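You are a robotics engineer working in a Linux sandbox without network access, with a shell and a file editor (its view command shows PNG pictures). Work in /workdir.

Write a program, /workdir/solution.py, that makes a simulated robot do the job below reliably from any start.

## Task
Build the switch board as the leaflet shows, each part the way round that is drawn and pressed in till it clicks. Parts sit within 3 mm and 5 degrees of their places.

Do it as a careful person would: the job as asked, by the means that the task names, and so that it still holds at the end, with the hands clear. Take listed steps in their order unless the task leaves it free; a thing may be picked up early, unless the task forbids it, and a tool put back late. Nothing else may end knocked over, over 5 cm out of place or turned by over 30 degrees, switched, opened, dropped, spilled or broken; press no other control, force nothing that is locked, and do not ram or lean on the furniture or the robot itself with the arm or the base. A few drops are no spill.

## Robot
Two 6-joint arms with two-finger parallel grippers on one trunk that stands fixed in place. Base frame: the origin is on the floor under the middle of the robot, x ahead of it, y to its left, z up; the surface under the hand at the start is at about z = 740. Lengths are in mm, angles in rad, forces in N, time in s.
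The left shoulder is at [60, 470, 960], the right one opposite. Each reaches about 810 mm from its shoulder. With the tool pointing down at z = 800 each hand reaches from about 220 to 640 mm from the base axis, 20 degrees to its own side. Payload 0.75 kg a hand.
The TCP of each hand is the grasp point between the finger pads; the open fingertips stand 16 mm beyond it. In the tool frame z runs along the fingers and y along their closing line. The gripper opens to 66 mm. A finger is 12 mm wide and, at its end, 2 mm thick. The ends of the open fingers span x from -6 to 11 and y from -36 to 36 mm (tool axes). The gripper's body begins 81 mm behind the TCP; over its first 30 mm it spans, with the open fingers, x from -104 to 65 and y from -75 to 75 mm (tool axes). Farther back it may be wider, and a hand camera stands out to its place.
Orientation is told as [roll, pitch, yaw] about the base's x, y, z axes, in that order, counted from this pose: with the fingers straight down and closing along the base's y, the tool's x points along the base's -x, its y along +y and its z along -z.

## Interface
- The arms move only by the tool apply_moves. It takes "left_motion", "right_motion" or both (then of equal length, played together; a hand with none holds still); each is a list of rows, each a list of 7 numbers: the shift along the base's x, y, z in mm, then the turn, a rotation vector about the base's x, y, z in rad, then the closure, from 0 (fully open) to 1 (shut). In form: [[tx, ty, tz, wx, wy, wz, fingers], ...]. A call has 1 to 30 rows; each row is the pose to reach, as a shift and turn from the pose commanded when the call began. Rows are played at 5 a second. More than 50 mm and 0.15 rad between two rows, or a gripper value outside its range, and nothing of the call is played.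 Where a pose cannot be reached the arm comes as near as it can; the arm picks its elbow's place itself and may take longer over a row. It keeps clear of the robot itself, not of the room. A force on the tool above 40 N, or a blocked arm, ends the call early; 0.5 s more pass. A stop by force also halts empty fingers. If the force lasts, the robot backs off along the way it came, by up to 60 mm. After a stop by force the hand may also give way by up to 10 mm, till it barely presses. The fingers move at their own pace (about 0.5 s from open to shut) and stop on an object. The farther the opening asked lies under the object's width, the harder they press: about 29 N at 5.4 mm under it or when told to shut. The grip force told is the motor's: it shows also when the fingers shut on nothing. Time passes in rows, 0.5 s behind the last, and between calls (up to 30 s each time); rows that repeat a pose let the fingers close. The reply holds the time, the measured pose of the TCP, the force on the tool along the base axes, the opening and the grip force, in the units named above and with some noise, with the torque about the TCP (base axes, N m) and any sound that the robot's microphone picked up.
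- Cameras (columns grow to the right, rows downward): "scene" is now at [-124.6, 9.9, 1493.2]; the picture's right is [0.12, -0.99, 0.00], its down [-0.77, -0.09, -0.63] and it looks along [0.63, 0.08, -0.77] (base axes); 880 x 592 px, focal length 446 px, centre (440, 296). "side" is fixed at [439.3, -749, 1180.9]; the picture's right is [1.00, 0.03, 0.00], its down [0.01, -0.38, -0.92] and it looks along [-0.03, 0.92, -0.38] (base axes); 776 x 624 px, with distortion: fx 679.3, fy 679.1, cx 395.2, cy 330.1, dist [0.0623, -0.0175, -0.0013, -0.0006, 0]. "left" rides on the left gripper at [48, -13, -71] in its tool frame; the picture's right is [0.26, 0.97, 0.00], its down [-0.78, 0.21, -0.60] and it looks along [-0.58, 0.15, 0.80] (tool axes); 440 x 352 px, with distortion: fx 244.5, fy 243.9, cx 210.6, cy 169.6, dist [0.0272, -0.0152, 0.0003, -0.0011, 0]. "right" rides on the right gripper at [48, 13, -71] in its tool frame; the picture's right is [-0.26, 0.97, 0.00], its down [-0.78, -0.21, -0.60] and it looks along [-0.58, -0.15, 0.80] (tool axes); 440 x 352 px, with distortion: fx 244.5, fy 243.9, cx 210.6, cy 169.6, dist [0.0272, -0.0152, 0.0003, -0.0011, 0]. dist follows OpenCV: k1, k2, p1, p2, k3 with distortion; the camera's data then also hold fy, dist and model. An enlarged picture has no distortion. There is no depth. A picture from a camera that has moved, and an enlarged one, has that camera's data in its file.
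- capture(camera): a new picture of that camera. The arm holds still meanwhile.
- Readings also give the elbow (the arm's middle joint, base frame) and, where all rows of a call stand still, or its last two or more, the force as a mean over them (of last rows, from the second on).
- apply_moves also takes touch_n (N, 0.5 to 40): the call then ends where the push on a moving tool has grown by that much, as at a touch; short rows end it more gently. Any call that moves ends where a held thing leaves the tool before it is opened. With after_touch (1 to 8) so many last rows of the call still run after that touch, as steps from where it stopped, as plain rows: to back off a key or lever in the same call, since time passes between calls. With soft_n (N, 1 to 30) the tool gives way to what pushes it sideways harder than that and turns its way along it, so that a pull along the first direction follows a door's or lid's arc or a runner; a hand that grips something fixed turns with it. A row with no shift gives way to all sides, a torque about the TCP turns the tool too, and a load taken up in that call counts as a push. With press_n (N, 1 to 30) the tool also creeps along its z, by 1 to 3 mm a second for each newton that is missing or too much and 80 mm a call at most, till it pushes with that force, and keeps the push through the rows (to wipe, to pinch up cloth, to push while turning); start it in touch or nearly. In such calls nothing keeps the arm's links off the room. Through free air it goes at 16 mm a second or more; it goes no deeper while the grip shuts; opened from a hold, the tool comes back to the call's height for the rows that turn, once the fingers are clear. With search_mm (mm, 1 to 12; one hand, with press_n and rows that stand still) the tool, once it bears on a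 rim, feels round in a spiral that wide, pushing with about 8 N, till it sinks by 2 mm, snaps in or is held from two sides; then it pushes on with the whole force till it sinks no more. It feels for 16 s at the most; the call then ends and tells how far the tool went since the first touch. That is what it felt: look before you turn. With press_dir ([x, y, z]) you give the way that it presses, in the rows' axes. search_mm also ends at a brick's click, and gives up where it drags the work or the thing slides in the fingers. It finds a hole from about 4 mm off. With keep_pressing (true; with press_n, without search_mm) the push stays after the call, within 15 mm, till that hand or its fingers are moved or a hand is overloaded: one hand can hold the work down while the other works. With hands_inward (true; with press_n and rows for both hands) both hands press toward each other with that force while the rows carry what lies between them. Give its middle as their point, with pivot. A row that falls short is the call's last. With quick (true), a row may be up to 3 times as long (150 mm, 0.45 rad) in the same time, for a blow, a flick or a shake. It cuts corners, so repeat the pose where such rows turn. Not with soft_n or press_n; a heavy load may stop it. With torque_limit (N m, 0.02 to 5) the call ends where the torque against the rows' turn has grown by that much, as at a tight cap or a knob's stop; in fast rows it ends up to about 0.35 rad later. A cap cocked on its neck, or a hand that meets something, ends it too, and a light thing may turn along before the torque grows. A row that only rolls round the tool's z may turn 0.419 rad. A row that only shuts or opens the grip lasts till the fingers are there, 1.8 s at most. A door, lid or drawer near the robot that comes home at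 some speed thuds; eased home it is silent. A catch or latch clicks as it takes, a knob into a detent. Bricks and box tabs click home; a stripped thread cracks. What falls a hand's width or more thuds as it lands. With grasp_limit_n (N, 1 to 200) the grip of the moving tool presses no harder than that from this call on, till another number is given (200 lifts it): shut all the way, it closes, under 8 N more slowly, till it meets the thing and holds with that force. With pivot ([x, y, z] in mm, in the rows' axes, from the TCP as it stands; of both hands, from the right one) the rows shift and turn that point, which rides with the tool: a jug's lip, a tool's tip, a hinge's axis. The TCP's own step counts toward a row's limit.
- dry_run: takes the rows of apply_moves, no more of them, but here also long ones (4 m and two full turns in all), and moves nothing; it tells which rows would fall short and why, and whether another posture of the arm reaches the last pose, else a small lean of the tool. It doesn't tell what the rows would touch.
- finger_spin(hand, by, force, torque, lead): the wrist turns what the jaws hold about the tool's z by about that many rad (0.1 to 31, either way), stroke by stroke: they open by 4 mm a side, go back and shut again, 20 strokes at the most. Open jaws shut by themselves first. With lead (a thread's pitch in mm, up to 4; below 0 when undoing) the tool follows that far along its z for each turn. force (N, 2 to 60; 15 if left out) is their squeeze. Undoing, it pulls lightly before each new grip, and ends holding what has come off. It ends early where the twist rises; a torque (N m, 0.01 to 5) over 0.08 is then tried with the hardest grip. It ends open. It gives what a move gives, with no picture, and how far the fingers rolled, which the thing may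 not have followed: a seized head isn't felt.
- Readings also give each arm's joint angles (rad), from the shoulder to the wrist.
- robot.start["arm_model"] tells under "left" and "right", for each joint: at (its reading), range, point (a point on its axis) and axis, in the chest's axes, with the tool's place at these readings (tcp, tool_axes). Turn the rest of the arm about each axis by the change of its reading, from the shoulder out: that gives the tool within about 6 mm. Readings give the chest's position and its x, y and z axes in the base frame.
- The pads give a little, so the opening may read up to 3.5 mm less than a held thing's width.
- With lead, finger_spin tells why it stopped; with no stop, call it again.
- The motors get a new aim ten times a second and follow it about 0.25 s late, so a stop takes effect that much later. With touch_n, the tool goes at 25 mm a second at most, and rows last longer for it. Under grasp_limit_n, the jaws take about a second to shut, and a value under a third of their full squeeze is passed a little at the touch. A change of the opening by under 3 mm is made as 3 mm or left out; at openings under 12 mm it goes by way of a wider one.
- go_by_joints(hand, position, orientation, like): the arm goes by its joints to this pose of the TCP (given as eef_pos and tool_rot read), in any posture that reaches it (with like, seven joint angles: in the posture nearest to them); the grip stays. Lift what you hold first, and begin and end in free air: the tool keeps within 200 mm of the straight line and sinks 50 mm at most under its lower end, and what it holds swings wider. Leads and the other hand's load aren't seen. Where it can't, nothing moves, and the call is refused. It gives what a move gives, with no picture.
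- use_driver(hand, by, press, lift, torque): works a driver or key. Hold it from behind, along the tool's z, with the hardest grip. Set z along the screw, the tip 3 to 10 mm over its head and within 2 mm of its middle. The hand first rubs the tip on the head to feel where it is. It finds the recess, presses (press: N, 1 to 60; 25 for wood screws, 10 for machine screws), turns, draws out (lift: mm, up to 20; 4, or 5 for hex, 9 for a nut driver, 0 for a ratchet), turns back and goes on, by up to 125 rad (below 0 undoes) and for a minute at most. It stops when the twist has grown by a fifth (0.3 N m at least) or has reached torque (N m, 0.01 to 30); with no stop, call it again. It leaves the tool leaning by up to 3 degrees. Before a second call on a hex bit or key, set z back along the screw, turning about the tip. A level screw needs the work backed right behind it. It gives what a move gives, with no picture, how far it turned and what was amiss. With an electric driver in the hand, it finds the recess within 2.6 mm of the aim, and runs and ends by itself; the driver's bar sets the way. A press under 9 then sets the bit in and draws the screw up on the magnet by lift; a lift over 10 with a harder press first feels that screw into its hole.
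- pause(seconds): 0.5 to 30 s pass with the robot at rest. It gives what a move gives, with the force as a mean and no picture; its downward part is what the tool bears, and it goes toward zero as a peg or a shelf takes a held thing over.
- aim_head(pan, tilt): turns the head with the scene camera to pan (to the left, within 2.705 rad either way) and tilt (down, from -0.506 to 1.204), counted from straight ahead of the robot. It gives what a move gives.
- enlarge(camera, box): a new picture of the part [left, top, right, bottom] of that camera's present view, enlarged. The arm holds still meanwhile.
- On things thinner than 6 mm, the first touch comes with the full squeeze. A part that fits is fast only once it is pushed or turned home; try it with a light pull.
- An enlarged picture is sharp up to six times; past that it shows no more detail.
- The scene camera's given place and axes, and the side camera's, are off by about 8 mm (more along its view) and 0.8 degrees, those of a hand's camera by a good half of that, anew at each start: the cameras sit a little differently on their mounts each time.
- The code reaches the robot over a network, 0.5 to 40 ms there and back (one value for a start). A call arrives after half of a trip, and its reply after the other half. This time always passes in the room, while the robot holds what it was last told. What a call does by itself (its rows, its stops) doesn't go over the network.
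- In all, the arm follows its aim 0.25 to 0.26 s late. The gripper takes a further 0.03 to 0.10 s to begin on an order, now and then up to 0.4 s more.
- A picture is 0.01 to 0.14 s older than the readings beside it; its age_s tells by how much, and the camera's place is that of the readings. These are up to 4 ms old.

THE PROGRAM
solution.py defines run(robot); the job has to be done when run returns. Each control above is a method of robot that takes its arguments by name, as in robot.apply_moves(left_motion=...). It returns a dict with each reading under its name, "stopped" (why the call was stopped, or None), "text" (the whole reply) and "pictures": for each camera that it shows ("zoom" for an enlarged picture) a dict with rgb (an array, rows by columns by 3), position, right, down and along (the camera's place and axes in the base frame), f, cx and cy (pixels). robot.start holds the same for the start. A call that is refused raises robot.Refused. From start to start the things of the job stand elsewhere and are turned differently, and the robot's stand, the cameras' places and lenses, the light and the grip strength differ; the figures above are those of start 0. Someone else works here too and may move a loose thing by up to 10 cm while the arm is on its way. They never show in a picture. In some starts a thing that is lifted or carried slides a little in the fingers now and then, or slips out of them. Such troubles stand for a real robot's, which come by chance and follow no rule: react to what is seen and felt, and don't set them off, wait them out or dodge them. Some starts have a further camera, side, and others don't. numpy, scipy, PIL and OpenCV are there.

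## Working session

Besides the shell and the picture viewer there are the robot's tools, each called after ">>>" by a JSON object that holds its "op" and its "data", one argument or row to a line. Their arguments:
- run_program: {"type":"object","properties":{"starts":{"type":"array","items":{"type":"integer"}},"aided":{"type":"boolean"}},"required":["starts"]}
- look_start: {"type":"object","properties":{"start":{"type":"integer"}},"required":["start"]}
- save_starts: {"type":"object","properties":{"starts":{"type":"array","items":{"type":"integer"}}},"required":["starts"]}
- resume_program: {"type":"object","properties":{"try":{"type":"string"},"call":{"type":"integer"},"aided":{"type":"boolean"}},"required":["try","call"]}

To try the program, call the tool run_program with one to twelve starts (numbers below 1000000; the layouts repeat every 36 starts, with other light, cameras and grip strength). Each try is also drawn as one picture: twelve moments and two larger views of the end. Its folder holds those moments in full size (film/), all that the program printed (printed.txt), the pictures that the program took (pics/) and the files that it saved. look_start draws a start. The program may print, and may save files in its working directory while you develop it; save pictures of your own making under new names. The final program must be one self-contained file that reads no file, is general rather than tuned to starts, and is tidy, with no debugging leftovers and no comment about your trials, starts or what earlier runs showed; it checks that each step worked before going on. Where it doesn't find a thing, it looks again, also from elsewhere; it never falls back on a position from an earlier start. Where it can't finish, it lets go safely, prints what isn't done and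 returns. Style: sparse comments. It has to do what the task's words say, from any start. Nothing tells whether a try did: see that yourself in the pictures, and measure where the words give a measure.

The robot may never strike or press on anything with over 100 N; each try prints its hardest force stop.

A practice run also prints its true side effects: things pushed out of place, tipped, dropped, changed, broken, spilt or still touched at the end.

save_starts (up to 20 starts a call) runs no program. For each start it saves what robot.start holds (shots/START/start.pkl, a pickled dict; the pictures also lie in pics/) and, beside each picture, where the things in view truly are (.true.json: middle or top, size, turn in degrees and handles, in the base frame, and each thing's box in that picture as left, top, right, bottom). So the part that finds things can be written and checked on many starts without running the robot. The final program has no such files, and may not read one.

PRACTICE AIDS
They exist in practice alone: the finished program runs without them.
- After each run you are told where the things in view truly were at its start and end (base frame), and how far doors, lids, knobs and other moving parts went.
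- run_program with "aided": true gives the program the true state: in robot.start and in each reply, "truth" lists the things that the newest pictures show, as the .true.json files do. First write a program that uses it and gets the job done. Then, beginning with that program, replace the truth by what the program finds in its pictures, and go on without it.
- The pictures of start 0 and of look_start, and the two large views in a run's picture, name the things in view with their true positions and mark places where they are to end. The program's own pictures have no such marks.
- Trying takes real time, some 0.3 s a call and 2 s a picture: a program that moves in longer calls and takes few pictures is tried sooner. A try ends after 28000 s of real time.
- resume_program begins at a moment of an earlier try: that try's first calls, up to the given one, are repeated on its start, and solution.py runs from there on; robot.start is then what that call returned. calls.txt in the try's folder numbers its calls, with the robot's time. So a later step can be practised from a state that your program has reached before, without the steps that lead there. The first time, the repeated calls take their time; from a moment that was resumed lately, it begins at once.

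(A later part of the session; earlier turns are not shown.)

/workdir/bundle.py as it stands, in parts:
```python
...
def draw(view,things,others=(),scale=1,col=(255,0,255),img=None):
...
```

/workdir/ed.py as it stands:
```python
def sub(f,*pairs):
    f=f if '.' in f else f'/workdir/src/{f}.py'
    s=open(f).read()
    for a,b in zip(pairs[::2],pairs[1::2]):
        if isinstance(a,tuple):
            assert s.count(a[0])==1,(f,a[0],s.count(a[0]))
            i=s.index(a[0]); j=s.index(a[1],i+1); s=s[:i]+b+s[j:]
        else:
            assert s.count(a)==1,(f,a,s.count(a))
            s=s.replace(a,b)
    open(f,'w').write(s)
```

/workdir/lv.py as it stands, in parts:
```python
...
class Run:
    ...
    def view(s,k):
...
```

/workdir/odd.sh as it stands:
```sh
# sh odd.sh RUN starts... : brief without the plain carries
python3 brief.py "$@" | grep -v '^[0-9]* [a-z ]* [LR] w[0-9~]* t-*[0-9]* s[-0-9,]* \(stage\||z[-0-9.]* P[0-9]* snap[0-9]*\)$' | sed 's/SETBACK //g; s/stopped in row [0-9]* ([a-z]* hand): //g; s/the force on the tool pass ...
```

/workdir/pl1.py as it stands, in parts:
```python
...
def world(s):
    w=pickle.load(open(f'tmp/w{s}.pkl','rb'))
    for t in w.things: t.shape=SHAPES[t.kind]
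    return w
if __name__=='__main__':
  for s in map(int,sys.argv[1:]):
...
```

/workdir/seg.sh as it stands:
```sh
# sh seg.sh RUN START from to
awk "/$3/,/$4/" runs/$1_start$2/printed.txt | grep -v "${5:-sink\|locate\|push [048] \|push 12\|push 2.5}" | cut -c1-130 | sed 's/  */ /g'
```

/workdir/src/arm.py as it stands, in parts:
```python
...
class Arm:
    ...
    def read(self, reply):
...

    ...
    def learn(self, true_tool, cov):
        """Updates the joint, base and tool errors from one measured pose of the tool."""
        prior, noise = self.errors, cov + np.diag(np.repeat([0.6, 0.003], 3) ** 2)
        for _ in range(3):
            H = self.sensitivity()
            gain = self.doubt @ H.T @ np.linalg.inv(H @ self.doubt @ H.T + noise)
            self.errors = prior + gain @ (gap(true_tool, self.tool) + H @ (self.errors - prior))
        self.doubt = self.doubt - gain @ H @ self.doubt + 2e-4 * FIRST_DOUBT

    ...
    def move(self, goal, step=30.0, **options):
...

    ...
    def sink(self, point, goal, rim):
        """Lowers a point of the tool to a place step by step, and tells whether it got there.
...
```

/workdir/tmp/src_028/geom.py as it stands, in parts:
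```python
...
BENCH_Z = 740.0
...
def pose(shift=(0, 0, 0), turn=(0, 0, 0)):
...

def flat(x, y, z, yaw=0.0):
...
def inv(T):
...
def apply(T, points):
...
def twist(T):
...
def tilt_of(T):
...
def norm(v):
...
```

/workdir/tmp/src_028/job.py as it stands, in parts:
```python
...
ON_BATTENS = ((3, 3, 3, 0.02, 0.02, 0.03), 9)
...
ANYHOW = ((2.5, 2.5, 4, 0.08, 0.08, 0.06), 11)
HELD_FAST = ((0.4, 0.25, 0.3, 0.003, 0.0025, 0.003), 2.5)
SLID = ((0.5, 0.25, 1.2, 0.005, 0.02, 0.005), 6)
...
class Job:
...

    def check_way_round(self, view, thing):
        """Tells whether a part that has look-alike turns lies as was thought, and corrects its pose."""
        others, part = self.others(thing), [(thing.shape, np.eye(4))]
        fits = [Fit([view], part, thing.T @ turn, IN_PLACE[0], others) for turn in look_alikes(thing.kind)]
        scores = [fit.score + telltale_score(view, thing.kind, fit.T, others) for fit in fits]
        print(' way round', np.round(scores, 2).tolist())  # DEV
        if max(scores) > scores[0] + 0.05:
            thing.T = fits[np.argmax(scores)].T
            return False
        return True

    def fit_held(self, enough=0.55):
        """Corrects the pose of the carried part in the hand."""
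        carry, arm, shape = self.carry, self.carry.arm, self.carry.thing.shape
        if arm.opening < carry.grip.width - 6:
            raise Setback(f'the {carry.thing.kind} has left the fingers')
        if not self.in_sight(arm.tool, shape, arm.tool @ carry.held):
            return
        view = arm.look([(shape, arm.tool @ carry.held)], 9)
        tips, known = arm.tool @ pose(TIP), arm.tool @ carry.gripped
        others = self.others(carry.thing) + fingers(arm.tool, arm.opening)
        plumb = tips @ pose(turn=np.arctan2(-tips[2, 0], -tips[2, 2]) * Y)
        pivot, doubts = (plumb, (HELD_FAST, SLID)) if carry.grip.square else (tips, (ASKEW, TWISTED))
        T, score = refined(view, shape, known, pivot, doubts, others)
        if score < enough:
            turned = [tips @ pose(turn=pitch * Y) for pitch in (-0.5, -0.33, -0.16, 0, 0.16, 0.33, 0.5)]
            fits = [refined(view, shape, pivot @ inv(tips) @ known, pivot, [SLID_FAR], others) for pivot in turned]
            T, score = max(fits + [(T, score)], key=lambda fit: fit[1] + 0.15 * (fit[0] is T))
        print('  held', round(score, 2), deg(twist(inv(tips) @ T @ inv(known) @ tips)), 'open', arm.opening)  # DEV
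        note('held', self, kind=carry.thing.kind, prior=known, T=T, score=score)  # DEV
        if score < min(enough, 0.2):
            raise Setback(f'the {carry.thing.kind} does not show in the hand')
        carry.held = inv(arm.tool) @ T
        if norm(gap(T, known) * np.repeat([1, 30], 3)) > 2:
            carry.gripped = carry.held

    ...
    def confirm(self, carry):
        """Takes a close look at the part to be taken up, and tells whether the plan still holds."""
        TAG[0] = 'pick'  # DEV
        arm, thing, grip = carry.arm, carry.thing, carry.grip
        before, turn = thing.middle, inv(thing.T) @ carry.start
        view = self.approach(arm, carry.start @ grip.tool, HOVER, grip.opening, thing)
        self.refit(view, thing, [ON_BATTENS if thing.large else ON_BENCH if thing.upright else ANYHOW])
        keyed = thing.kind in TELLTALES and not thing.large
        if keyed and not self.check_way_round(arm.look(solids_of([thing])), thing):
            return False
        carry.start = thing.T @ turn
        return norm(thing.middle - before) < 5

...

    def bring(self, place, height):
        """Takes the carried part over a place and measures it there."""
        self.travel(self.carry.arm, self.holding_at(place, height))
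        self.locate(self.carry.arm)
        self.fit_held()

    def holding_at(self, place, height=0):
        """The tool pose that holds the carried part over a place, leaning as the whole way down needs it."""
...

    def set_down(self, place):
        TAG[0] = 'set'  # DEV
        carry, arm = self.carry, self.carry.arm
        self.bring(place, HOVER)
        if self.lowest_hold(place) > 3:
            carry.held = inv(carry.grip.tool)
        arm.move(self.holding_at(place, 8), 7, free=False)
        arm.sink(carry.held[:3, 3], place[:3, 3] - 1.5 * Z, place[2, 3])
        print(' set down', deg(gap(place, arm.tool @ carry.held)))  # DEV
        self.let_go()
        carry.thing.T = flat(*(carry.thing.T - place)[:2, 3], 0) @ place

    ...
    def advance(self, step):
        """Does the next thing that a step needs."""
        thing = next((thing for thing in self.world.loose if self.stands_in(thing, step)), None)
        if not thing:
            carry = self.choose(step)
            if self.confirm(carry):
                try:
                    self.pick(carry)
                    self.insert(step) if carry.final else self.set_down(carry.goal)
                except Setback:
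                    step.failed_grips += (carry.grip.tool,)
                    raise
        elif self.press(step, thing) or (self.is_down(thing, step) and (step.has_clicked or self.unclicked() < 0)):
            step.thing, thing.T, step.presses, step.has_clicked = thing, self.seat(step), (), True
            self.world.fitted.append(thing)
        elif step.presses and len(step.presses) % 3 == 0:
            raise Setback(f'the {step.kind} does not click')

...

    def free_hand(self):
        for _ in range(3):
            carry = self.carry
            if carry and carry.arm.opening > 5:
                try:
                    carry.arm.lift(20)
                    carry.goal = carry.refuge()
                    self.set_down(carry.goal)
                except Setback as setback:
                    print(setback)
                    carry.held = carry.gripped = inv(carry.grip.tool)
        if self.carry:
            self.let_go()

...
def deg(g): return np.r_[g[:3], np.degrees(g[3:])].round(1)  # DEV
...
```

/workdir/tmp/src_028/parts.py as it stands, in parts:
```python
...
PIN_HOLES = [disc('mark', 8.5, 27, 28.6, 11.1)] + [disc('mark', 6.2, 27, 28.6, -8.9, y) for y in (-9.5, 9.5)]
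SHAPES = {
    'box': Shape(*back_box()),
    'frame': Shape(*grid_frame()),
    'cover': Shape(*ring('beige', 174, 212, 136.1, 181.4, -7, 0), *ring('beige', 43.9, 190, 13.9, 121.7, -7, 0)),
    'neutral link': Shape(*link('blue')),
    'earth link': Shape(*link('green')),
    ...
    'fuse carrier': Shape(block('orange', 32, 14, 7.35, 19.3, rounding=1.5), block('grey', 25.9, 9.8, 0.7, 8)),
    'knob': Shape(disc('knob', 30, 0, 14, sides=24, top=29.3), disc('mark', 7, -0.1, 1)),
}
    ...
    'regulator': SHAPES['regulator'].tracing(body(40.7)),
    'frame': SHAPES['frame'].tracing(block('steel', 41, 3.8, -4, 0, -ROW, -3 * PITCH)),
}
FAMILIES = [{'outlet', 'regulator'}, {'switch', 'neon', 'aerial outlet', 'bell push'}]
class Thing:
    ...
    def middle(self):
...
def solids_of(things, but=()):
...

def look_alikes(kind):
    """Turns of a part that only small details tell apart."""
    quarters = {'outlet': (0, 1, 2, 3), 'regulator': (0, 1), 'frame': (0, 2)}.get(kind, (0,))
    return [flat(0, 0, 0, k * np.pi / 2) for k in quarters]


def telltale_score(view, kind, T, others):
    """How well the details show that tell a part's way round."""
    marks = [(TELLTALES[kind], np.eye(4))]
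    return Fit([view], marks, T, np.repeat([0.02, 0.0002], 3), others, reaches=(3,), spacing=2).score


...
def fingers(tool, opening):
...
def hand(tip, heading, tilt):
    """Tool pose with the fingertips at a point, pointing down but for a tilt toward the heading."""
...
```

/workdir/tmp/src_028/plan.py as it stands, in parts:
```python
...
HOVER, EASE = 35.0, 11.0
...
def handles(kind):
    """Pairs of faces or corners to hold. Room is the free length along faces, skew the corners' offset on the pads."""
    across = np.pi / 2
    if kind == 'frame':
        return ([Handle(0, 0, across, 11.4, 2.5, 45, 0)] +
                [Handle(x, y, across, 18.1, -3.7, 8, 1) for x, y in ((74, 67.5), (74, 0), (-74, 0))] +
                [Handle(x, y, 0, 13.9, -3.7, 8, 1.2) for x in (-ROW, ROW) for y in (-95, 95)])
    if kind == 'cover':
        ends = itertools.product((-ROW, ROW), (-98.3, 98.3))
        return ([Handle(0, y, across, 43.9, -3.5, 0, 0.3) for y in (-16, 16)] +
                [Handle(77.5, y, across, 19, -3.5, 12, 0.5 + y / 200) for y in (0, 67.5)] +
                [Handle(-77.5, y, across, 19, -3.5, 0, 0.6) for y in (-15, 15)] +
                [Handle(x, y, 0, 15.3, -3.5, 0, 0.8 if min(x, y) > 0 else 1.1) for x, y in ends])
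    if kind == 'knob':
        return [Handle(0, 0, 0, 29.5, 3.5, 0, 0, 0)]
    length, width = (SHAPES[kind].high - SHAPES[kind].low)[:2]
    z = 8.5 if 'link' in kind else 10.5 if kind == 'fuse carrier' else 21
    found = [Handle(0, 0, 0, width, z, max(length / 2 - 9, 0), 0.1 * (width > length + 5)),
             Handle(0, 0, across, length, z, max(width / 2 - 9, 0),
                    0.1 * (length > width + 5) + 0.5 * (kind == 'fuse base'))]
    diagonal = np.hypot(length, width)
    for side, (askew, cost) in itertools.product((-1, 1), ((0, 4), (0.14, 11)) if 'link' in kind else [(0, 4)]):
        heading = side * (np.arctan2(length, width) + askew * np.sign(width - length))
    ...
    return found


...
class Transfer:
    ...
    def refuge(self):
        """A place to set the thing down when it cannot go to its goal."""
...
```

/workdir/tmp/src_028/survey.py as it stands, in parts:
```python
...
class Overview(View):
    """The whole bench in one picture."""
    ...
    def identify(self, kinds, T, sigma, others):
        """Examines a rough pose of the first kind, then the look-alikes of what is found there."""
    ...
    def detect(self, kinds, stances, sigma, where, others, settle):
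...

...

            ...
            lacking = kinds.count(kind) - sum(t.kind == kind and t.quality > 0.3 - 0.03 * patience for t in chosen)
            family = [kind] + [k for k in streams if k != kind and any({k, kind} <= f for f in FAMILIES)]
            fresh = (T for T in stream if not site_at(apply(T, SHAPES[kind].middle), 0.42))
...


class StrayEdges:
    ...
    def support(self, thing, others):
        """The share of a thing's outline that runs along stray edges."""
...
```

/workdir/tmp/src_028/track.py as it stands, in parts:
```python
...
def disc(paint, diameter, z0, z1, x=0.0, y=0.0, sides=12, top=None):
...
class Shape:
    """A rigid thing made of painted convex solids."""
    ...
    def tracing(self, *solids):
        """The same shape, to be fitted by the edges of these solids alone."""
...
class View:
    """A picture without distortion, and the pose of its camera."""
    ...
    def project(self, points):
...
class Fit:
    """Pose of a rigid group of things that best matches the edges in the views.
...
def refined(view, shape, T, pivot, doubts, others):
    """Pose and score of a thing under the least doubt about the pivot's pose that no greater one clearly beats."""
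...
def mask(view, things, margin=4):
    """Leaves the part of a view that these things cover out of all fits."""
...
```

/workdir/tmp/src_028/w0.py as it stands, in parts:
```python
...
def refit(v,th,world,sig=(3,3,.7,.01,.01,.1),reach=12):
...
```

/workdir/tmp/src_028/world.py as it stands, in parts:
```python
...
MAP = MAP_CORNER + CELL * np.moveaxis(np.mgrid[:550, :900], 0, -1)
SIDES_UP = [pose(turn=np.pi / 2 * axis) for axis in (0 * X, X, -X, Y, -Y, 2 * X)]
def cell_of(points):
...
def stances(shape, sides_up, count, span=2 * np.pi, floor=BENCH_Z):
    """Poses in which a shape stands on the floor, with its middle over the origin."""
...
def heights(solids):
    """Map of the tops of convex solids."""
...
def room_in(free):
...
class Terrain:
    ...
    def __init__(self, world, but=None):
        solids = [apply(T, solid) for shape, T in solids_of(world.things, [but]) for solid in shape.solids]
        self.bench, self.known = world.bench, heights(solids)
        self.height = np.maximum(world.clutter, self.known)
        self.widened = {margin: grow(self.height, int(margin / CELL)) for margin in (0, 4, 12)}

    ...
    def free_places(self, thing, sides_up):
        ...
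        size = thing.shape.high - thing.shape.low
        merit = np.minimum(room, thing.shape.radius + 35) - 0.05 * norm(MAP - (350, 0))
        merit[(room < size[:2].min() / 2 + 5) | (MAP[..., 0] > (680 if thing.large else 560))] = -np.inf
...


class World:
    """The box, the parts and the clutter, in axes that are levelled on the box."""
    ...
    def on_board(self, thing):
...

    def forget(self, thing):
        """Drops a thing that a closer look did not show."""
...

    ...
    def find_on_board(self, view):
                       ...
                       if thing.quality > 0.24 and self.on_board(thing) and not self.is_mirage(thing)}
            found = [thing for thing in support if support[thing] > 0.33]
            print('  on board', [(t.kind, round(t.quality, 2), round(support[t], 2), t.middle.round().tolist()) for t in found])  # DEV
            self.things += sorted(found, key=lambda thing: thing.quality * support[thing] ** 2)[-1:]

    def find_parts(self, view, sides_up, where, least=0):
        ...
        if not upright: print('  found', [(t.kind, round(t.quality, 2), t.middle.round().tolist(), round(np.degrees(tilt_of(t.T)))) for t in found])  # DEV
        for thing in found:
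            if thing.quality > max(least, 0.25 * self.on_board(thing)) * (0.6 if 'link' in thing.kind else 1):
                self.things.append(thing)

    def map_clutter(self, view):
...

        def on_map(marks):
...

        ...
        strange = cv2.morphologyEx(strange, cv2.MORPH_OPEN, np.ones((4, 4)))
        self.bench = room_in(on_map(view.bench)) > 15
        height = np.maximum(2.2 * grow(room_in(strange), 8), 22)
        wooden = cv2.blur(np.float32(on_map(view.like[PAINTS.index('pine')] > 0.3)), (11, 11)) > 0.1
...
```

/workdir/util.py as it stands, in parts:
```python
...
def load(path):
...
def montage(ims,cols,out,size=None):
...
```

```bash
cd /workdir; W=230 sh odd.sh 028 132 138 118 121 103 69 71
```

```text
== 69
918 switch R w44 t30 s241,45 |z17.7 |z17.6 |z7.9 P30 snap15
1534 cover R w19 t-30 s143,35 |z9.3 P30 snap24 !not done: [] 0
== 71
1486 cover R w44 t-40 s71,19 (held 0.74 [-0.4,0.1,0.8,-0.2,-3.6,-0.3]) |z6.4 P40 snap24 !not done: [] 0
== 103
107 neutral link L w50 t30 s99,44 (held 0.46 [-0.6,-0.1,-0.2,0.1,3.2,-0.1]) |z3.6 P30 snap21
237 frame L w11 t40 s16,17 |z2.1 |z6. |z6.9 |z2.9 P40 snap30
663 switch L w22 t-48 s198,10 |z11.7 P48 P48 snap12
1006 switch R w22 t48 s45,13 (held 0.64 [-1.0,-0.1,3.0,0.2,-0.3,2.0]) |z4.1 P44 snap15
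1451 fuse carrier L w14~ t55 s92,11 (held 0.43 [-0.1,-0.1,-0.7,2.7,-0.3,-0.4]) |z8.9 (held 0.21 [-0.2,0.0,-0.3,1.6,-0.2,-0.3]) |z1.7 P48 snap18
1533 knob L w30 t30 s77,68 (held 0.56 [-3.3,0.0,-7.8,4.8,22.5,-4.7]) |z16.2 !the knob has shifted too far in the fingers (held 0.7 [0.1,0.8,7.8,-4.6,-22.4,5.0])
1598 knob L w30 t-44 s56,50 !the fingers did not get round the knob
1689 cover R w19 t-48 s86,21 |z11.2 |z8. P30 pop24 snap P55 snap24 !not done: [] 0
== 118
394 outlet L w63 t48 s39,16 |z16.2 (held 0.65 [-1.4,-0.0,0.2,-0.2,-5.3,0.3]) |z8.9 P48 snap15
765 switch R w22~ t55 s62,-10 |z20.2 |z14.7 |z19.4 |z13.7 |z16.6 |z11.6 P55 !STOP FORCE P55 snap12
1106 switch R w22 t48 s89,17 (held 0.57 [1.5,-0.6,3.0,1.1,3.2,0.9]) |z17.3 |z15.5 P40 snap15
1326 fuse base R w22~ t55 s191,7 |z17.5 |z17.9 |z16.5 (held 0.45 [-1.6,-0.1,-1.2,-4.1,-3.9,0.6]) |z17.1 |z17. (held 0.67 [1.2,-0.1,1.0,0.0,-4.8,0.4]) |z23.7 |z12.5 P48 snap15
1849 fuse carrier R w14~ t55 s56,6 (held 0.64 [0.1,-0.2,-1.0,-3.7,-0.8,0.2]) |z7. |z10.4 |z4.6 P48 snap12
2040 cover R w19 t-40 s98,20 |z8.2 P40 snap24 !not done: [] 0
== 121
409 outlet L w44 t40 s26,28 !the outlet is not where it was
1201 neon R w22~ t-48 s47,14 (held 0.66 [-0.0,0.0,-1.3,3.1,-1.6,-1.6]) |z10.9 P48 snap15
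1444 bell push L w44 t40 s86,35 (held 0.47 [2.3,0.2,4.2,0.0,4.3,0.0]) |z17.7 |z6.8 P30 snap18
1581 fuse carrier R w14~ t55 s54,1 |z8.4 |z4.8 P48 snap15
1751 cover R w19 t-40 s103,47 |z11.4 P40 snap24 !not done: [] 0
== 132
102 neutral link L w14 t40 s47,25 |z6.4 |z1.5 P30 snap21
849 switch L w22 t30 s51,62 |z16.3 |z8.3 P30 snap12
1428 fuse carrier L w14 t48 s270,21 |z8.3 |z8.1 |z4.1 P44 snap24
1540 knob L w30 t40 s32,60 !the knob is not where it was
1562 knob R w30 t-30 s168,77 stage !lies [429.1 -184.3 751.1 -65.6 -53.8 57.7]
1577 knob R w30 t-30 s165,76 stage !lies [435.2 -186.6 746.5 -71.5 -47.9 58.] (held 0.07 [-0.2,0.4,-0.1,0.0,-0.0,-0.0]) !the knob does not show in the hand (held 0.06 [-0.3,0.4,-0.0,0.0,-0.0,-0.0]) (held 0.05 [0.4,-0.1,0.1,0.0,0.0
1631 knob R w30 t-135 s82,71 stage !lies [390.1 -138.3 751.7 178.9 18.4 0.6]
1670 knob L w30 t55 s93,47 !lies [432.5 20.9 755.1 -69.3 -69.3 -69.3] |z2.2 P15 snap15
1776 cover L w19 t-40 s25,97
1788 cover L w19 t-40 s29,97 |z7.1 P30 snap24 !not done: [] 0
== 138
580 switch L w22 t48 s183,32 |z16.4 |z16.5 |z8.7 P44 snap12
1553 fuse carrier L w14~ t55 s177,1 (held 0.76 [-1.4,0.1,-0.6,3.5,0.6,1.4]) |z2.4 P55 snap15
1738 cover R w19 t-48 s88,23 |z13.5 P40 snap30 !not done: [] 0
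```

```bash
cd /workdir && export OMP_NUM_THREADS=1 OPENBLAS_NUM_THREADS=1; sh seg.sh 028 132 'STEP knob' 'STEP cover' 'sink\|locate\|push' | head -50; echo ======; sh seg.sh 028 103 'STEP knob' 'not done' 'locate\|push [048] \|push 1[258]' | head -90; cat an51.py
```

```text
STEP knob [-45. 0.]
CARRY knob left cost 0.49 w 30 tilt 40 tip 0 [2. 0. 7.] spare 32,60 FINAL t 1540.5
 fit knob 0.01 [ 1.8 -1.4 0.1 -0. -0. 0.2]
SETBACK the knob is not where it was
 on board []
 found [('knob', np.float64(0.3), [423.0, -182.0, 752.0], 80)]
survey: missing [] box [595. 139.]
CARRY knob right cost 1.25 w 30 tilt -30 tip 0 [-2. 0. 6.] spare 168,77 stage [380. 0.] t 1562.7
 lies [ 429.1 -184.3 751.1 -65.6 -53.8 57.7]
 fit knob 0.21 [-0.8 3.4 -7.1 -1.2 5.1 5.1]
CARRY knob right cost 1.25 w 30 tilt -30 tip 0 [-2. 0. 6.] spare 165,76 stage [380. 0.] t 1577.3
 lies [ 435.2 -186.6 746.5 -71.5 -47.9 58. ]
 fit knob 0.24 [-0.3 0.5 -0.5 -1.3 4.3 3.4]
 at grip [-1. -0. -1.2 0.3 0.2 0.3]
 opening 28.5 of 29.5
 held 0.07 [-0.2 0.4 -0.1 0. -0. -0. ] open 28.5
SETBACK the knob does not show in the hand
 held 0.06 [-0.3 0.4 -0. 0. -0. -0. ] open 28.5
the knob does not show in the hand
 held 0.05 [ 0.4 -0.1 0.1 0. 0. 0. ] open 28.5
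the knob does not show in the hand
 held 0.05 [-0.2 0. -0.1 -0. 0. -0. ] open 28.5
the knob does not show in the hand
 let go 10.0
 on board []
 found [('knob', np.float64(0.52), [390.0, -138.0, 745.0], 180)]
survey: missing [] box [595. 139.]
CARRY knob right cost 3.96 w 30 tilt -135 tip 0 [-3. 0. 6.] spare 82,71 stage [434. 21.] t 1631.1
 lies [ 390.1 -138.3 751.7 178.9 18.4 0.6]
 fit knob 0.56 [-1. -0.8 -1.6 0.1 -0.8 0. ]
 at grip [-0.3 -0.1 0.5 0. -0.3 0. ]
 opening 27.6 of 29.5
 held 0.71 [ 0.9 -0.1 -0.9 -0.3 0.1 0.2] open 27.6
 set down [1.5 0.1 3.2 0.1 0.4 0.4]
 let go 10.0
CARRY knob left cost 0.39 w 30 tilt 55 tip 0 [4. 0. 8.] spare 93,47 FINAL t 1670.8
 lies [432.5 20.9 755.1 -69.3 -69.3 -69.3]
 fit knob 0.53 [-0.9 2.8 -1.4 -0.7 3.3 2.8]
 at grip [-0.3 0.5 -0.4 0.1 -0.3 0.1]
 opening 27.6 of 29.5
 held 0.92 [ 0.8 -0.1 1.1 -0.1 -0.2 0.2] open 27.6
 board 0.62 923 [-0.7 -0.1 0. 0.1 0.1 0.3]
 held 0.65 [ 0.7 -0. 1.2 -0.2 -0.2 0.2] open 27.6
 there (0, 0) [-0.1 -0.1 2.2 0.5 -0. -0.7] low 1.5 True
 let go 10.0
 press left tilt 15 spare 45
 fit knob 0.57 [-0.4 -0. -0.9 -0.2 -0.2 0. ]
 heard: snap
STEP cover [0. 0.]
======
STEP knob [-45. 0.]
CARRY knob left cost 0.12 w 30 tilt 30 tip 0 [1. 0. 6.] spare 77,68 FINAL t 1533.8
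 fit knob 0.55 [ 0.4 0.1 -0.8 -0.2 0.2 -4.5]
 at grip [-0. -1. -0.2 -0.2 0.4 0.2]
 opening 27.4 of 29.5
 held 0.47 [-0.3 0. -0. -0.1 0.1 0.1] open 27.4
 board 0.59 877 [-0.1 -0.6 0.2 0.1 -0.2 0.3]
 sink [0.8 0.6 4.9]
 sink [ 0.7 -0.1 3.3]
 sink [ 0.4 -0.7 3.4]
 sink [ 0.3 -0.7 3.2]
 push 2.5 [-0.8 0.3 6.3]
 sink [-0.7 0.3 -inf]
 sink [-0.7 0.3 -inf]
 push 4.5 [-0.4 1.1 5.6]
 held 0.56 [-3.3 0. -7.8 4.8 22.5 -4.7] open 27.4
 there (0, 0) [-4. -0.1 16.2 -5.8 23.5 1. ] low 1.5 False
SETBACK the knob has shifted too far in the fingers
 held 0.7 [ 0.1 0.8 7.8 -4.6 -22.4 5. ] open 27.4
 set down [-1.3 0.7 -0.9 1.4 1.2 0.2]
 let go 10.0
 found []
survey: missing [] box [598. 93.]
CARRY knob left cost 1.06 w 30 tilt -44 tip 0 [-3. 0. 7.] spare 56,50 FINAL t 1598.7
 fit knob 0.7 [ 0.4 0.1 -0.6 0.3 0.2 0.6]
 at grip [-1.2 2.5 -4.1 0.3 0.3 -0.2]
SETBACK the fingers did not get round the knob
 found []
survey: missing [] box [598. 93.]
CARRY knob left cost 1.67 w 30 tilt 55 tip 0 [4. 0. 8.] spare 52,54 FINAL t 1624.2
 fit knob 0.67 [ 0.1 -0.1 -0.2 -0.1 0.1 -4.4]
 at grip [ 0.8 -1.1 1.1 -0.4 -0.3 0. ]
 opening 27.4 of 29.5
 held 0.8 [-0.7 -0. 0.4 -0.1 -0. 0.2] open 27.4
 board 0.56 912 [-0.2 -0.1 0.4 0.1 0.1 0.3]
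 sink [-0.2 -0.4 9.4]
 sink [0.6 0.4 6.7]
 sink [-0. 1. 3.6]
 sink [-0.6 0.9 0.2]
 sink [-0.8 0.8 -0.3]
 sink [-0.6 0.7 -0.8]
 sink [-0.4 0.5 -1.2]
 sink [-0.3 0.4 -1.4]
 push 2.5 [-0.2 0.4 4. ]
 push 4.5 [0.1 0.4 0.1]
 held 0.58 [-0.6 -0.1 0.2 -0.2 -0.1 0.3] open 27.4
 there (0, 0) [-0.4 0.2 1.3 -0.3 -0.2 -0.3] low 1.5 True
 let go 10.0
 press left tilt 30 spare 69
 fit knob 0.43 [-0.1 -0.1 -0.2 -0. 0. -0. ]
 heard: snap
STEP cover [0. 0.]
CARRY cover right cost 2.23 w 19 tilt -48 tip 0 [78. 68. 0.] spare 86,21 FINAL t 1689.0
 fit cover 0.94 [ 0.1 0.2 -0.6 -0.2 0.2 0. ]
 at grip [-0.1 -0.5 -0.5 0. 0.4 0.1]
 opening 17.9 of 19
 held 0.59 [-1.4 0.1 -0.4 0.1 -0. 0.1] open 17.9
 board 0.6 209 [ 0.2 -0.7 -0. 0. 0.1 0.3]
 sink [ 0.5 -1.2 5.9]
 sink [0.8 0. 3.5]
 sink [0.8 0.6 4.1]
 sink [0.8 0.6 3.8]
 push 2.5 [-1.1 0.9 -1.8]
 held 0.6 [-1.4 0.1 -0.4 0. -0.1 0.1] open 17.9
 there (0, 0) [ 0.7 -2.1 11.2 0.5 0.2 -0.2] low 12.1 True
 board 0.6 222 [ 0.3 -0.2 0.1 0.1 0. 0.2]
 sink [-0.2 1.4 9.6]
 sink [-0.6 0.2 5.2]
 sink [-0.9 -0.9 1.1]
 sink [-0.7 -0.8 1.2]
 sink [-0.7 -0.2 2.3]
 push 2.5 [-1.7 -1.4 -1.7]
 held 0.64 [-1.5 0.2 -0.3 0.2 -2.2 0.7] open 17.9
 there (0, 0) [0.9 0.6 8. 1.1 1.3 0.2] low 12.1 True
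 let go 3.5
 press left tilt 30 spare 37
 fit cover 0.57 [-1.7 2.8 -1.5 -0.5 0.3 0.6]
 push 21 [-3.2 0.8 1.4 0.5 1. 0.2] [-4.5 1.2 20.1]
 heard: pop
 push 24 [-3.9 1.4 1.2 0.7 1.4 0.1] [ 0.1 -1.3 22.3]
 push 27 [-4.1 1.7 1.3 0.8 1.5 0.1] [-4.1 0.4 25.5]
 push 30 [-4.5 1.9 1.2 0.7 1.7 0.4] [-5.2 2.6 27. ]
 heard: snap
 press left tilt 55 spare 48
 fit cover 0.61 [-0. -0.5 -0.9 0.3 0.1 -0.3]
 push 21 [ 1.4 -1.2 2.2 -0.1 -0.1 0.3] [-14.9 5.3 25.1]
 heard: snap
 push 24 [ 1.1 -0.8 1.1 0.3 -0. 0.1] [-18.2 5.5 28.2]
 
MB 348 cpu 140 t 1815.0
from lv import *
R=Run(sys.argv[1]); t0,t1=map(float,sys.argv[2:4]); ims=[R.overlay(e['k'],1) for e in R.looks if t0<=e.get('time',-1)<=t1 and e['notes']][:int(sys.argv[4])]
montage(ims,4,'tmp/m.png')
```

```bash
cd /workdir && export OMP_NUM_THREADS=1 OPENBLAS_NUM_THREADS=1; python3 an51.py 028_start132 1540 1660 8; python3 - <<'E'
import pickle,numpy as np
L=pickle.load(open('/workdir/runs/028_start132/log.pkl','rb'))
for e in L:
    if e.get('note')=='world': print([(k,T[:3,3].round().tolist()) for k,T,f in e['things'] if k=='knob'])
E
```

```text
[('knob', [383.0, -131.0, 740.0])]
[('knob', [429.0, -184.0, 751.0])]
[('knob', [390.0, -138.0, 752.0])]
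```

View /workdir/tmp/m.png

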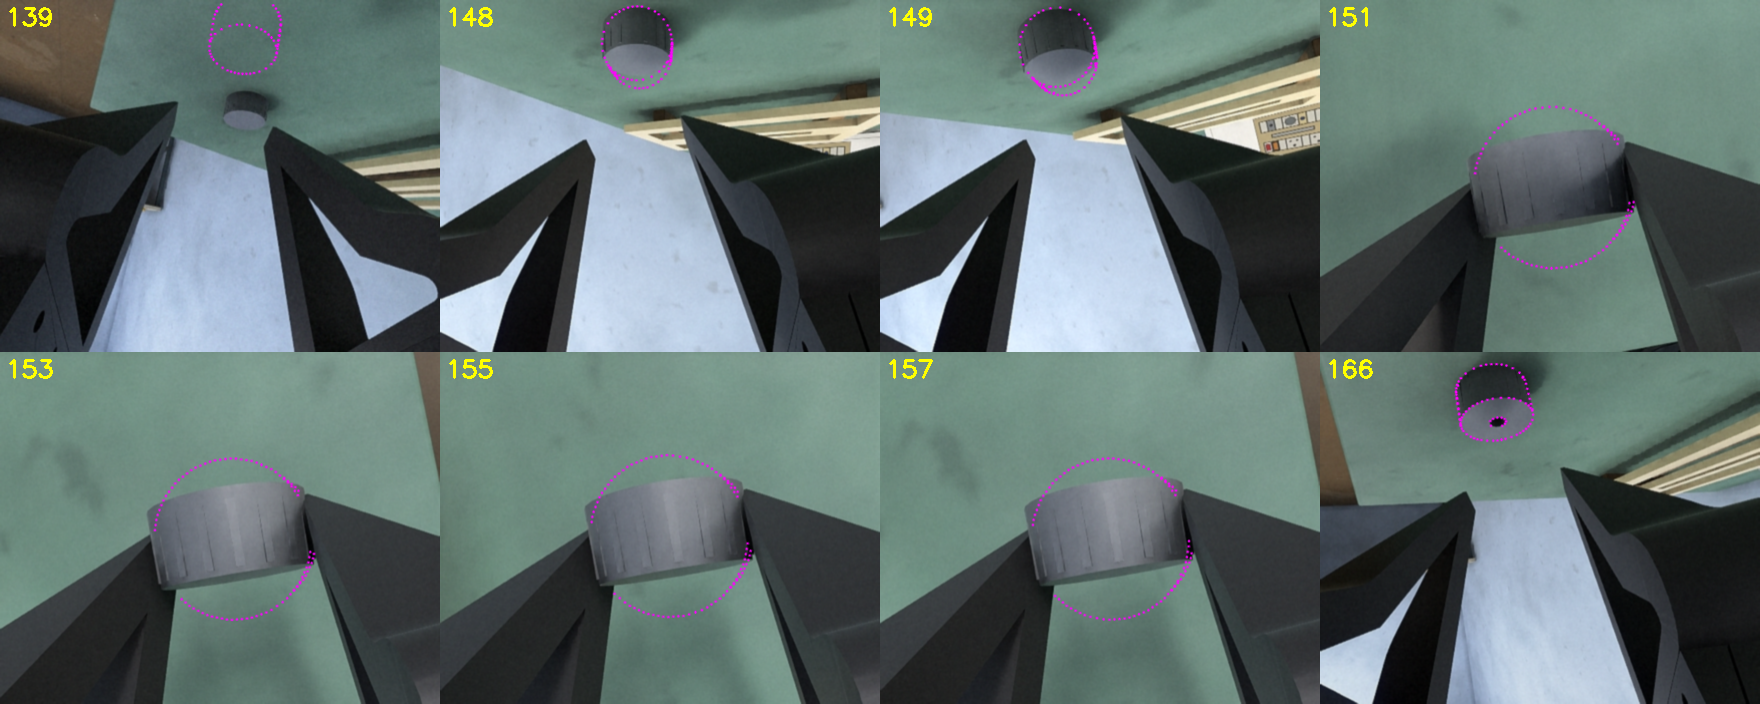

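```bash
cd /workdir && export OMP_NUM_THREADS=1 OPENBLAS_NUM_THREADS=1 && python3 - <<'E'
from ed import sub
sub('parts',
"""    'knob': Shape(disc('knob', 30, 0, 14, sides=24, top=29.3), disc('mark', 7, -0.1, 1)),""",
"""    'knob': Shape(disc('knob', 30, 0, 14, sides=24, top=29.3), BORE),""",
"SHAPES = {\n","BORE = disc('mark', 7, -0.1, 1)\nSHAPES = {\n",
"""    'frame': SHAPES['frame'].tracing(""","""    'knob': SHAPES['knob'].tracing(BORE),
    'frame': SHAPES['frame'].tracing(""",
"""    quarters = {'outlet'""","""    if kind == 'knob':
        return [pose(), pose(SHAPES[kind].high[2] * Z, np.pi * X)]
    quarters = {'outlet'""",
'''    """How well the details show that tell a part's way round."""''',
'''    """How well the details show that tell a part's way round; middling where they are hidden."""''',
"""    return Fit([view], marks, T, np.repeat([0.02, 0.0002], 3), others, reaches=(3,), spacing=2).score
""","""    fit = Fit([view], marks, T, np.repeat([0.02, 0.0002], 3), others, reaches=(3,), spacing=2)
    return fit.score if fit.count else 0.3
""")
sub('world',
"""        self.bench, self.known = world.bench, heights(solids)
""","""        self.bench, self.inland, self.known = world.bench, world.inland, heights(solids)
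""",
"np.minimum(room, thing.shape.radius + 35) - 0.05 * norm(MAP - (350, 0))","np.minimum(room, thing.shape.radius + 35) + 0.5 * self.inland - 0.05 * norm(MAP - (350, 0))",
"""        self.bench = room_in(on_map(view.bench)) > 15
""","""        self.inland = np.minimum(room_in(on_map(view.bench)), 150)
        self.bench = self.inland > 15
""",
'''    def forget(self, thing):''','''    def is_known(self, view, thing):
        """Whether a known part of much the same look shows at the same spot."""
        return any(norm(view.project(thing.middle) - view.project(known.middle)) < 20
                   for known in self.things if akin(thing.kind, known.kind))

    def forget(self, thing):''',
"""            found = [thing for thing in support if support[thing] > 0.33]
""","""            found = [thing for thing in support if support[thing] > 0.33 and not self.is_known(view, thing)]
""",
"""        for thing in found:
            if thing.quality > max(least, 0.25 * self.on_board(thing)) * (0.6 if 'link' in thing.kind else 1):
""","""        for thing in found:
            enough = max(least, 0.25 * self.on_board(thing)) * (0.6 if 'link' in thing.kind else 1)
            if thing.quality > enough and not self.is_known(view, thing):
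""")
sub('survey',"[k for k in streams if k != kind and any({k, kind} <= f for f in FAMILIES)]","[other for other in streams if other != kind and akin(kind, other)]")
sub('parts','''def look_alikes(kind):''','''def akin(kind, other):
    return kind == other or any({kind, other} <= family for family in FAMILIES)


def look_alikes(kind):''')
sub('plan',"""                for _ in range(3):
                    staging""","""                holding += (150 - terrain.inland.take(cell_of(np.array(places)[:, None, :3, 3]))) / 400
                for _ in range(3):
                    staging""")
sub('job',
'''    def check_way_round(self''','''    def check_side_up(self, view, thing):
        """Tells whether a fallen part lies on the side that was thought, and corrects its pose."""
        shape, others = thing.shape, self.others(thing)
        score = refined(view, shape, thing.T, pose(thing.middle), [ANYHOW], others)[1]
        if score < 0.45:
            floor = apply(thing.T, shape.corners)[:, 2].min()
            ways = stances(shape, SIDES_UP, 12, floor=BENCH_Z if floor < BENCH_Z + 8 else floor)
            ways = [flat(*thing.middle[:2], 0) @ T for T in ways]
            fits = [refined(view, shape, T, pose(apply(T, shape.middle)), [FALLEN], others) for T in ways]
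            T, best = max(fits, key=lambda fit: fit[1])
            print(' side up', round(score, 2), round(best, 2), deg(twist(T)))  # DEV
            if best > max(score + 0.12, 0.35):
                thing.T = T
                return False
        return True

    def check_way_round(self''',
"""        self.refit(view, thing, [ON_BATTENS""","""        if not (thing.upright or thing.large or self.check_side_up(view, thing)):
            return False
        self.refit(view, thing, [ON_BATTENS""",
"HELD_FAST = ","FALLEN = ((6, 6, 2, 0.03, 0.03, 0.15), 11)\nHELD_FAST = ",
"""    def bring(self, place, height):""","""    def bring(self, place, height, enough=0.55):""",
"""        self.fit_held()
""","""        self.fit_held(enough)
""",
"def fit_held(self, enough=0.55):","def fit_held(self, enough):",
'''"""Corrects the pose of the carried part in the hand."""''','''"""Corrects the pose of the carried part in the hand, searching widely unless the fit is good enough."""''',
"def set_down(self, place):","def set_down(self, place, seen=True):",
"self.bring(place, HOVER)","self.bring(place, HOVER, 0.55 * seen)",
"arm.move(self.holding_at(place, 8), 7, free=False)\n        arm.sink(carry.held[:3, 3], place[:3, 3] - 1.5 * Z, place[2, 3])",
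"touch = 0 if seen else 12\n        arm.move(self.holding_at(place, touch + 8), 7, free=False)\n        arm.sink(carry.held[:3, 3], place[:3, 3] - 1.5 * Z, place[2, 3] + touch)",
"""    def free_hand(self):
        for _ in range(3):""","""    def free_hand(self):
        for seen in (True, False, False):""",
"self.set_down(carry.goal)\n                except","self.set_down(carry.goal, seen)\n                except")
import re
s=open('pl1.py').read()
if 'inland' not in s: open('pl1.py','w').write(s.replace("    return w\n","    w.inland=np.minimum(room_in(w.bench)+15,150)\n    return w\n"))
E
cat > an75.py <<'E'
from lv import *
import os,io,contextlib
ims=[]
for d in sorted(glob.glob('runs/02[2-8]_start*')):
    if not os.path.exists(d+'/log.pkl') or int(d[5:8]) in (25,26): continue
    R=Run(d[5:]); seen=set()
    for e in R.looks:
        n=e['notes'].get('refit')
        if not n or e['tag']!='pick' or SHAPES[n['kind']].radius>60: continue
        th=Thing(n['kind'],n['prior']); key=(th.kind,tuple((th.middle/30).round()))
        if th.upright or key in seen: continue
        seen.add(key)
        j=Job.__new__(Job); j.world=World(); j.world.things=[Thing(k,T) for k,T,f in n['things'] if not (k==th.kind and np.allclose(T,th.T))]+[th]
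        v=View(load(e['file'])); v.rgb*=np.clip(200/np.percentile(v.rgb[::4,::4],98),1,1.7); v.T=e['after']@inv(e['tool'])@e['T']; mask(v,fingers(e['after'],e['opening']),2)
        o=io.StringIO(); t0=time.time()
        with contextlib.redirect_stdout(o): ok=j.check_side_up(v,th)
        if o.getvalue():
            print(d[5:],th.kind,o.getvalue().split('[')[0][8:],round(np.degrees(tilt_of(n['prior']))),'' if ok else f'-> {np.degrees(tilt_of(th.T)):.0f} #{len(ims)}',f'{time.time()-t0:.0f}s')
            if not ok: ims.append(cv2.resize(draw(v,solids_of([th]),j.others(th),1),(300,240)))
montage(ims,4,'tmp/m.png')
E
python3 an75.py
```

```text
Traceback (most recent call last):
  File "<stdin>", line 51, in <module>
  File "/workdir/ed.py", line 9, in sub
    assert s.count(a)==1,(f,a,s.count(a))
           ^^^^^^^^^^^^^
AssertionError: ('/workdir/src/job.py', 'self.set_down(carry.goal)\n                except', 2)
Traceback (most recent call last):
  File "/workdir/an75.py", line 16, in <module>
    with contextlib.redirect_stdout(o): ok=j.check_side_up(v,th)
                                           ^^^^^^^^^^^^^^^
AttributeError: 'Job' object has no attribute 'check_side_up'
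```

View /workdir/tmp/m.png

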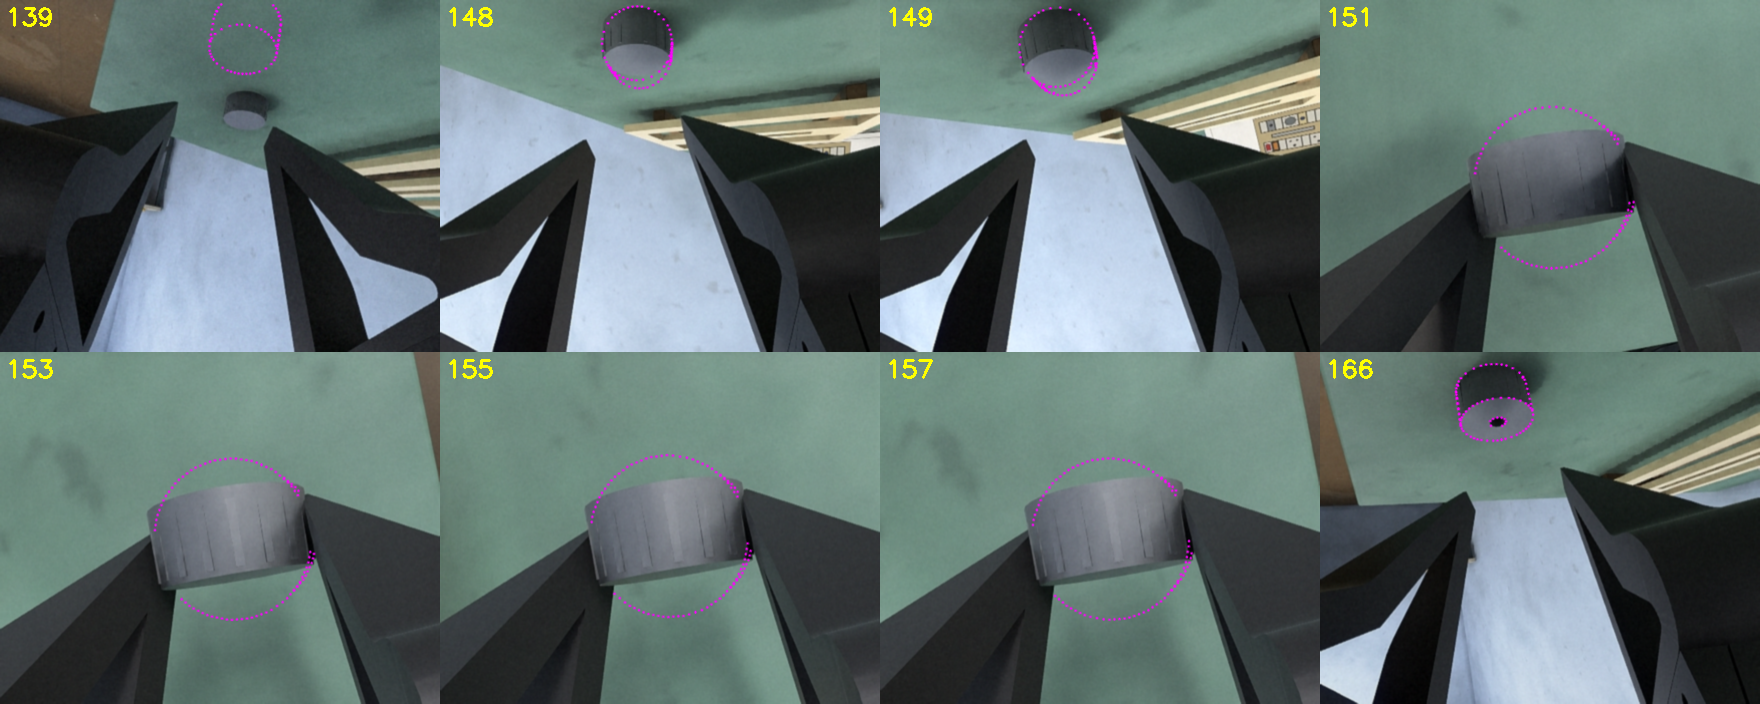

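```bash
cd /workdir && export OMP_NUM_THREADS=1 OPENBLAS_NUM_THREADS=1 && python3 - <<'E' && python3 an75.py
from ed import sub
sub('job',
'''    def check_way_round(self''','''    def check_side_up(self, view, thing):
        """Tells whether a fallen part lies on the side that was thought, and corrects its pose."""
        shape, others = thing.shape, self.others(thing)
        score = refined(view, shape, thing.T, pose(thing.middle), [ANYHOW], others)[1]
        if score < 0.45:
            floor = apply(thing.T, shape.corners)[:, 2].min()
            ways = stances(shape, SIDES_UP, 12, floor=BENCH_Z if floor < BENCH_Z + 8 else floor)
            ways = [flat(*thing.middle[:2], 0) @ T for T in ways]
            fits = [refined(view, shape, T, pose(apply(T, shape.middle)), [FALLEN], others) for T in ways]
            T, best = max(fits, key=lambda fit: fit[1])
            print(' side up', round(score, 2), round(best, 2), deg(twist(T)))  # DEV
            if best > max(score + 0.12, 0.35):
                thing.T = T
                return False
        return True

    def check_way_round(self''',
"""        self.refit(view, thing, [ON_BATTENS""","""        if not (thing.upright or thing.large or self.check_side_up(view, thing)):
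            return False
        self.refit(view, thing, [ON_BATTENS""",
"HELD_FAST = ","FALLEN = ((6, 6, 2, 0.03, 0.03, 0.15), 11)\nHELD_FAST = ",
"""    def bring(self, place, height):""","""    def bring(self, place, height, enough=0.55):""",
"""        self.fit_held()
""","""        self.fit_held(enough)
""",
"def fit_held(self, enough=0.55):","def fit_held(self, enough):",
'''"""Corrects the pose of the carried part in the hand."""''','''"""Corrects the pose of the carried part in the hand, searching widely unless the fit is good enough."""''',
"def set_down(self, place):","def set_down(self, place, seen=True):",
"self.bring(place, HOVER)","self.bring(place, HOVER, 0.55 * seen)",
"arm.move(self.holding_at(place, 8), 7, free=False)\n        arm.sink(carry.held[:3, 3], place[:3, 3] - 1.5 * Z, place[2, 3])",
"touch = 0 if seen else 12\n        arm.move(self.holding_at(place, touch + 8), 7, free=False)\n        arm.sink(carry.held[:3, 3], place[:3, 3] - 1.5 * Z, place[2, 3] + touch)",
"""    def free_hand(self):
        for _ in range(3):""","""    def free_hand(self):
        for seen in (True, False, False):""",
"carry.refuge()\n                    self.set_down(carry.goal)","carry.refuge()\n                    self.set_down(carry.goal, seen)")
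s=open('pl1.py').read()
if 'inland' not in s: open('pl1.py','w').write(s.replace("    return w\n","    w.inland=np.minimum(room_in(w.bench)+15,150)\n    return w\n"))
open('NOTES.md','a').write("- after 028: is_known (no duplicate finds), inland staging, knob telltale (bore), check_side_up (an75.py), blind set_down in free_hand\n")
E
```

```text
023_start82 earth link  0.29 0.43  91 -> 177 #0 2s
023_start82 earth link  0.41 0.48  172  3s
023_start85 earth link  0.32 0.48  95 -> 0 #1 5s
023_start85 earth link  0.1 0.42  90 -> 1 #2 3s
024_start55 knob  0.13 0.32  110  3s
024_start55 knob  0.25 0.39  99 -> 90 #3 3s
028_start132 knob  0.21 0.63  80 -> 0 #4 3s
```

View /workdir/tmp/m.png

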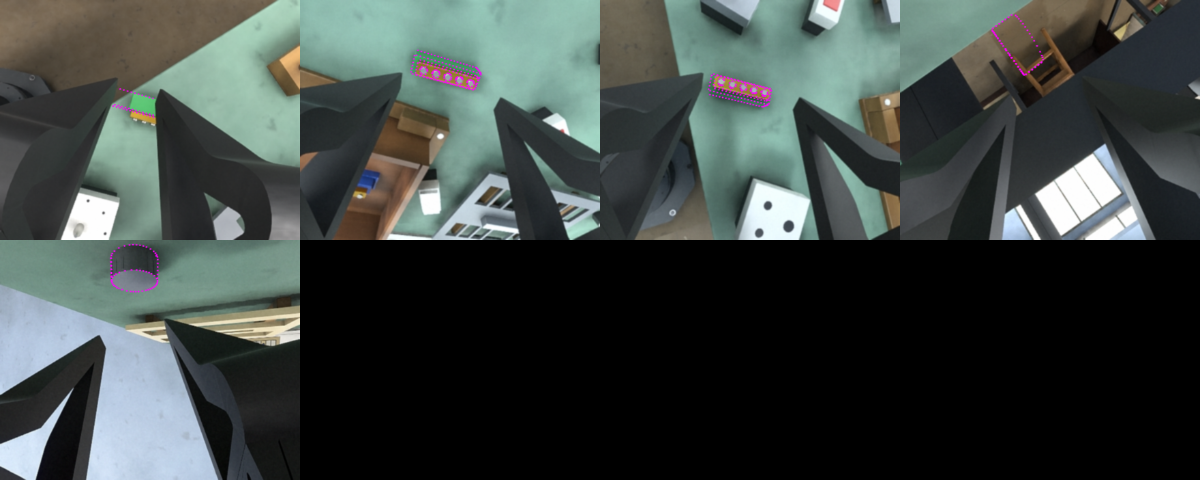

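```bash
cd /workdir && export OMP_NUM_THREADS=1 OPENBLAS_NUM_THREADS=1 && sed -i 's/max(score + 0.12, 0.35)/max(score + 0.12, 0.4)/' src/job.py && cat > an76.py <<'E'
from lv import *
import os,io,contextlib
out=[]
for d in sorted(glob.glob('runs/02[3-8]_start*')):
    if not os.path.exists(d+'/log.pkl') or int(d[5:8]) in (25,26): continue
    R=Run(d[5:]); s=d.split('start')[1]+':'; ws=[e for e in R.looks if 'world' in e['notes']]
    for e in ws if '132' in d else ws[:1]:
        n=e['notes']['world']; v=Overview([load(R.looks[j]['file']) for j in range(e['k']-7,e['k']+1)],n['correction'])
        for k,T,f in n['things']:
            if k=='knob': s+=' S'+'/'.join(f'{t.quality:.2f}'[1:] for t in v.identify(['knob'],T,(5,5,1,.005,.005,.2),[(SHAPES[a],B) for a,B,f in n['things'] if a!='knob']))
    for e in R.looks:
        n=e['notes'].get('refit')
        if not n or e['tag']!='pick' or n['kind']!='knob' or n['score']<0.25: continue
        th=Thing('knob',n['T']); j=Job.__new__(Job); j.world=World(); j.world.things=[Thing(k,T) for k,T,f in n['things'] if k!='knob']+[th]
        v=View(load(e['file'])); v.rgb*=np.clip(200/np.percentile(v.rgb[::4,::4],98),1,1.7); v.T=e['after']@inv(e['tool'])@e['T']; mask(v,fingers(e['after'],e['opening']),2)
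        o=io.StringIO()
        with contextlib.redirect_stdout(o): ok=j.check_way_round(v,th)
        a=eval(o.getvalue()[10:]); s+=f' H{a[0]-a[1]:+.2f}'
    out.append(s)
print('; '.join(out))
E
python3 an76.py
```

```text
66: S.53/.27; 67: S.54/.27 H+0.49; 68: S.50/.26 H+0.46; 70: S.53/.25 H+0.51; 82: S.48/.22 H+0.56; 85: S.51/.26 H+0.47; 86: S.42/.24; 96: S.53/.24 H+0.41; 102: S.52/.22 H+0.31 H+0.50; 51: S.49/.29 H+0.50; 52: S.49/.25 H+0.52; 53: S.45/.24 H+0.45; 54: S.53/.28 H+0.37 H+0.49; 55: S.49/.25 H+0.46; 56: S.40/.22 H+0.54; 81: S.52/.26 H+0.43; 57: S.50/.24 H+0.48; 59: S.52/.25 H+0.39 H+0.52; 61: S.51/.27 H+0.45; 62: S.55/.30 H+0.38 H+0.50; 63: S.50/.24 H+0.50; 64: S.51/.27 H+0.49; 65: S.52/.27 H+0.52; 72: S.55/.27 H+0.48 H+0.46; 103: S.60/.31 H+0.50 H+0.42 H+0.43; 118: S.48/.26 H+0.52; 121: S.47/.24 H+0.35; 122: S.49/.27; 132: S.50/.26 S.26/.19 S.52/.35 H+0.60 H+0.36; 138: S.51/.26 H+0.31 H+0.49; 69: S.51/.24 H+0.50; 71: S.50/.24 H+0.54
```

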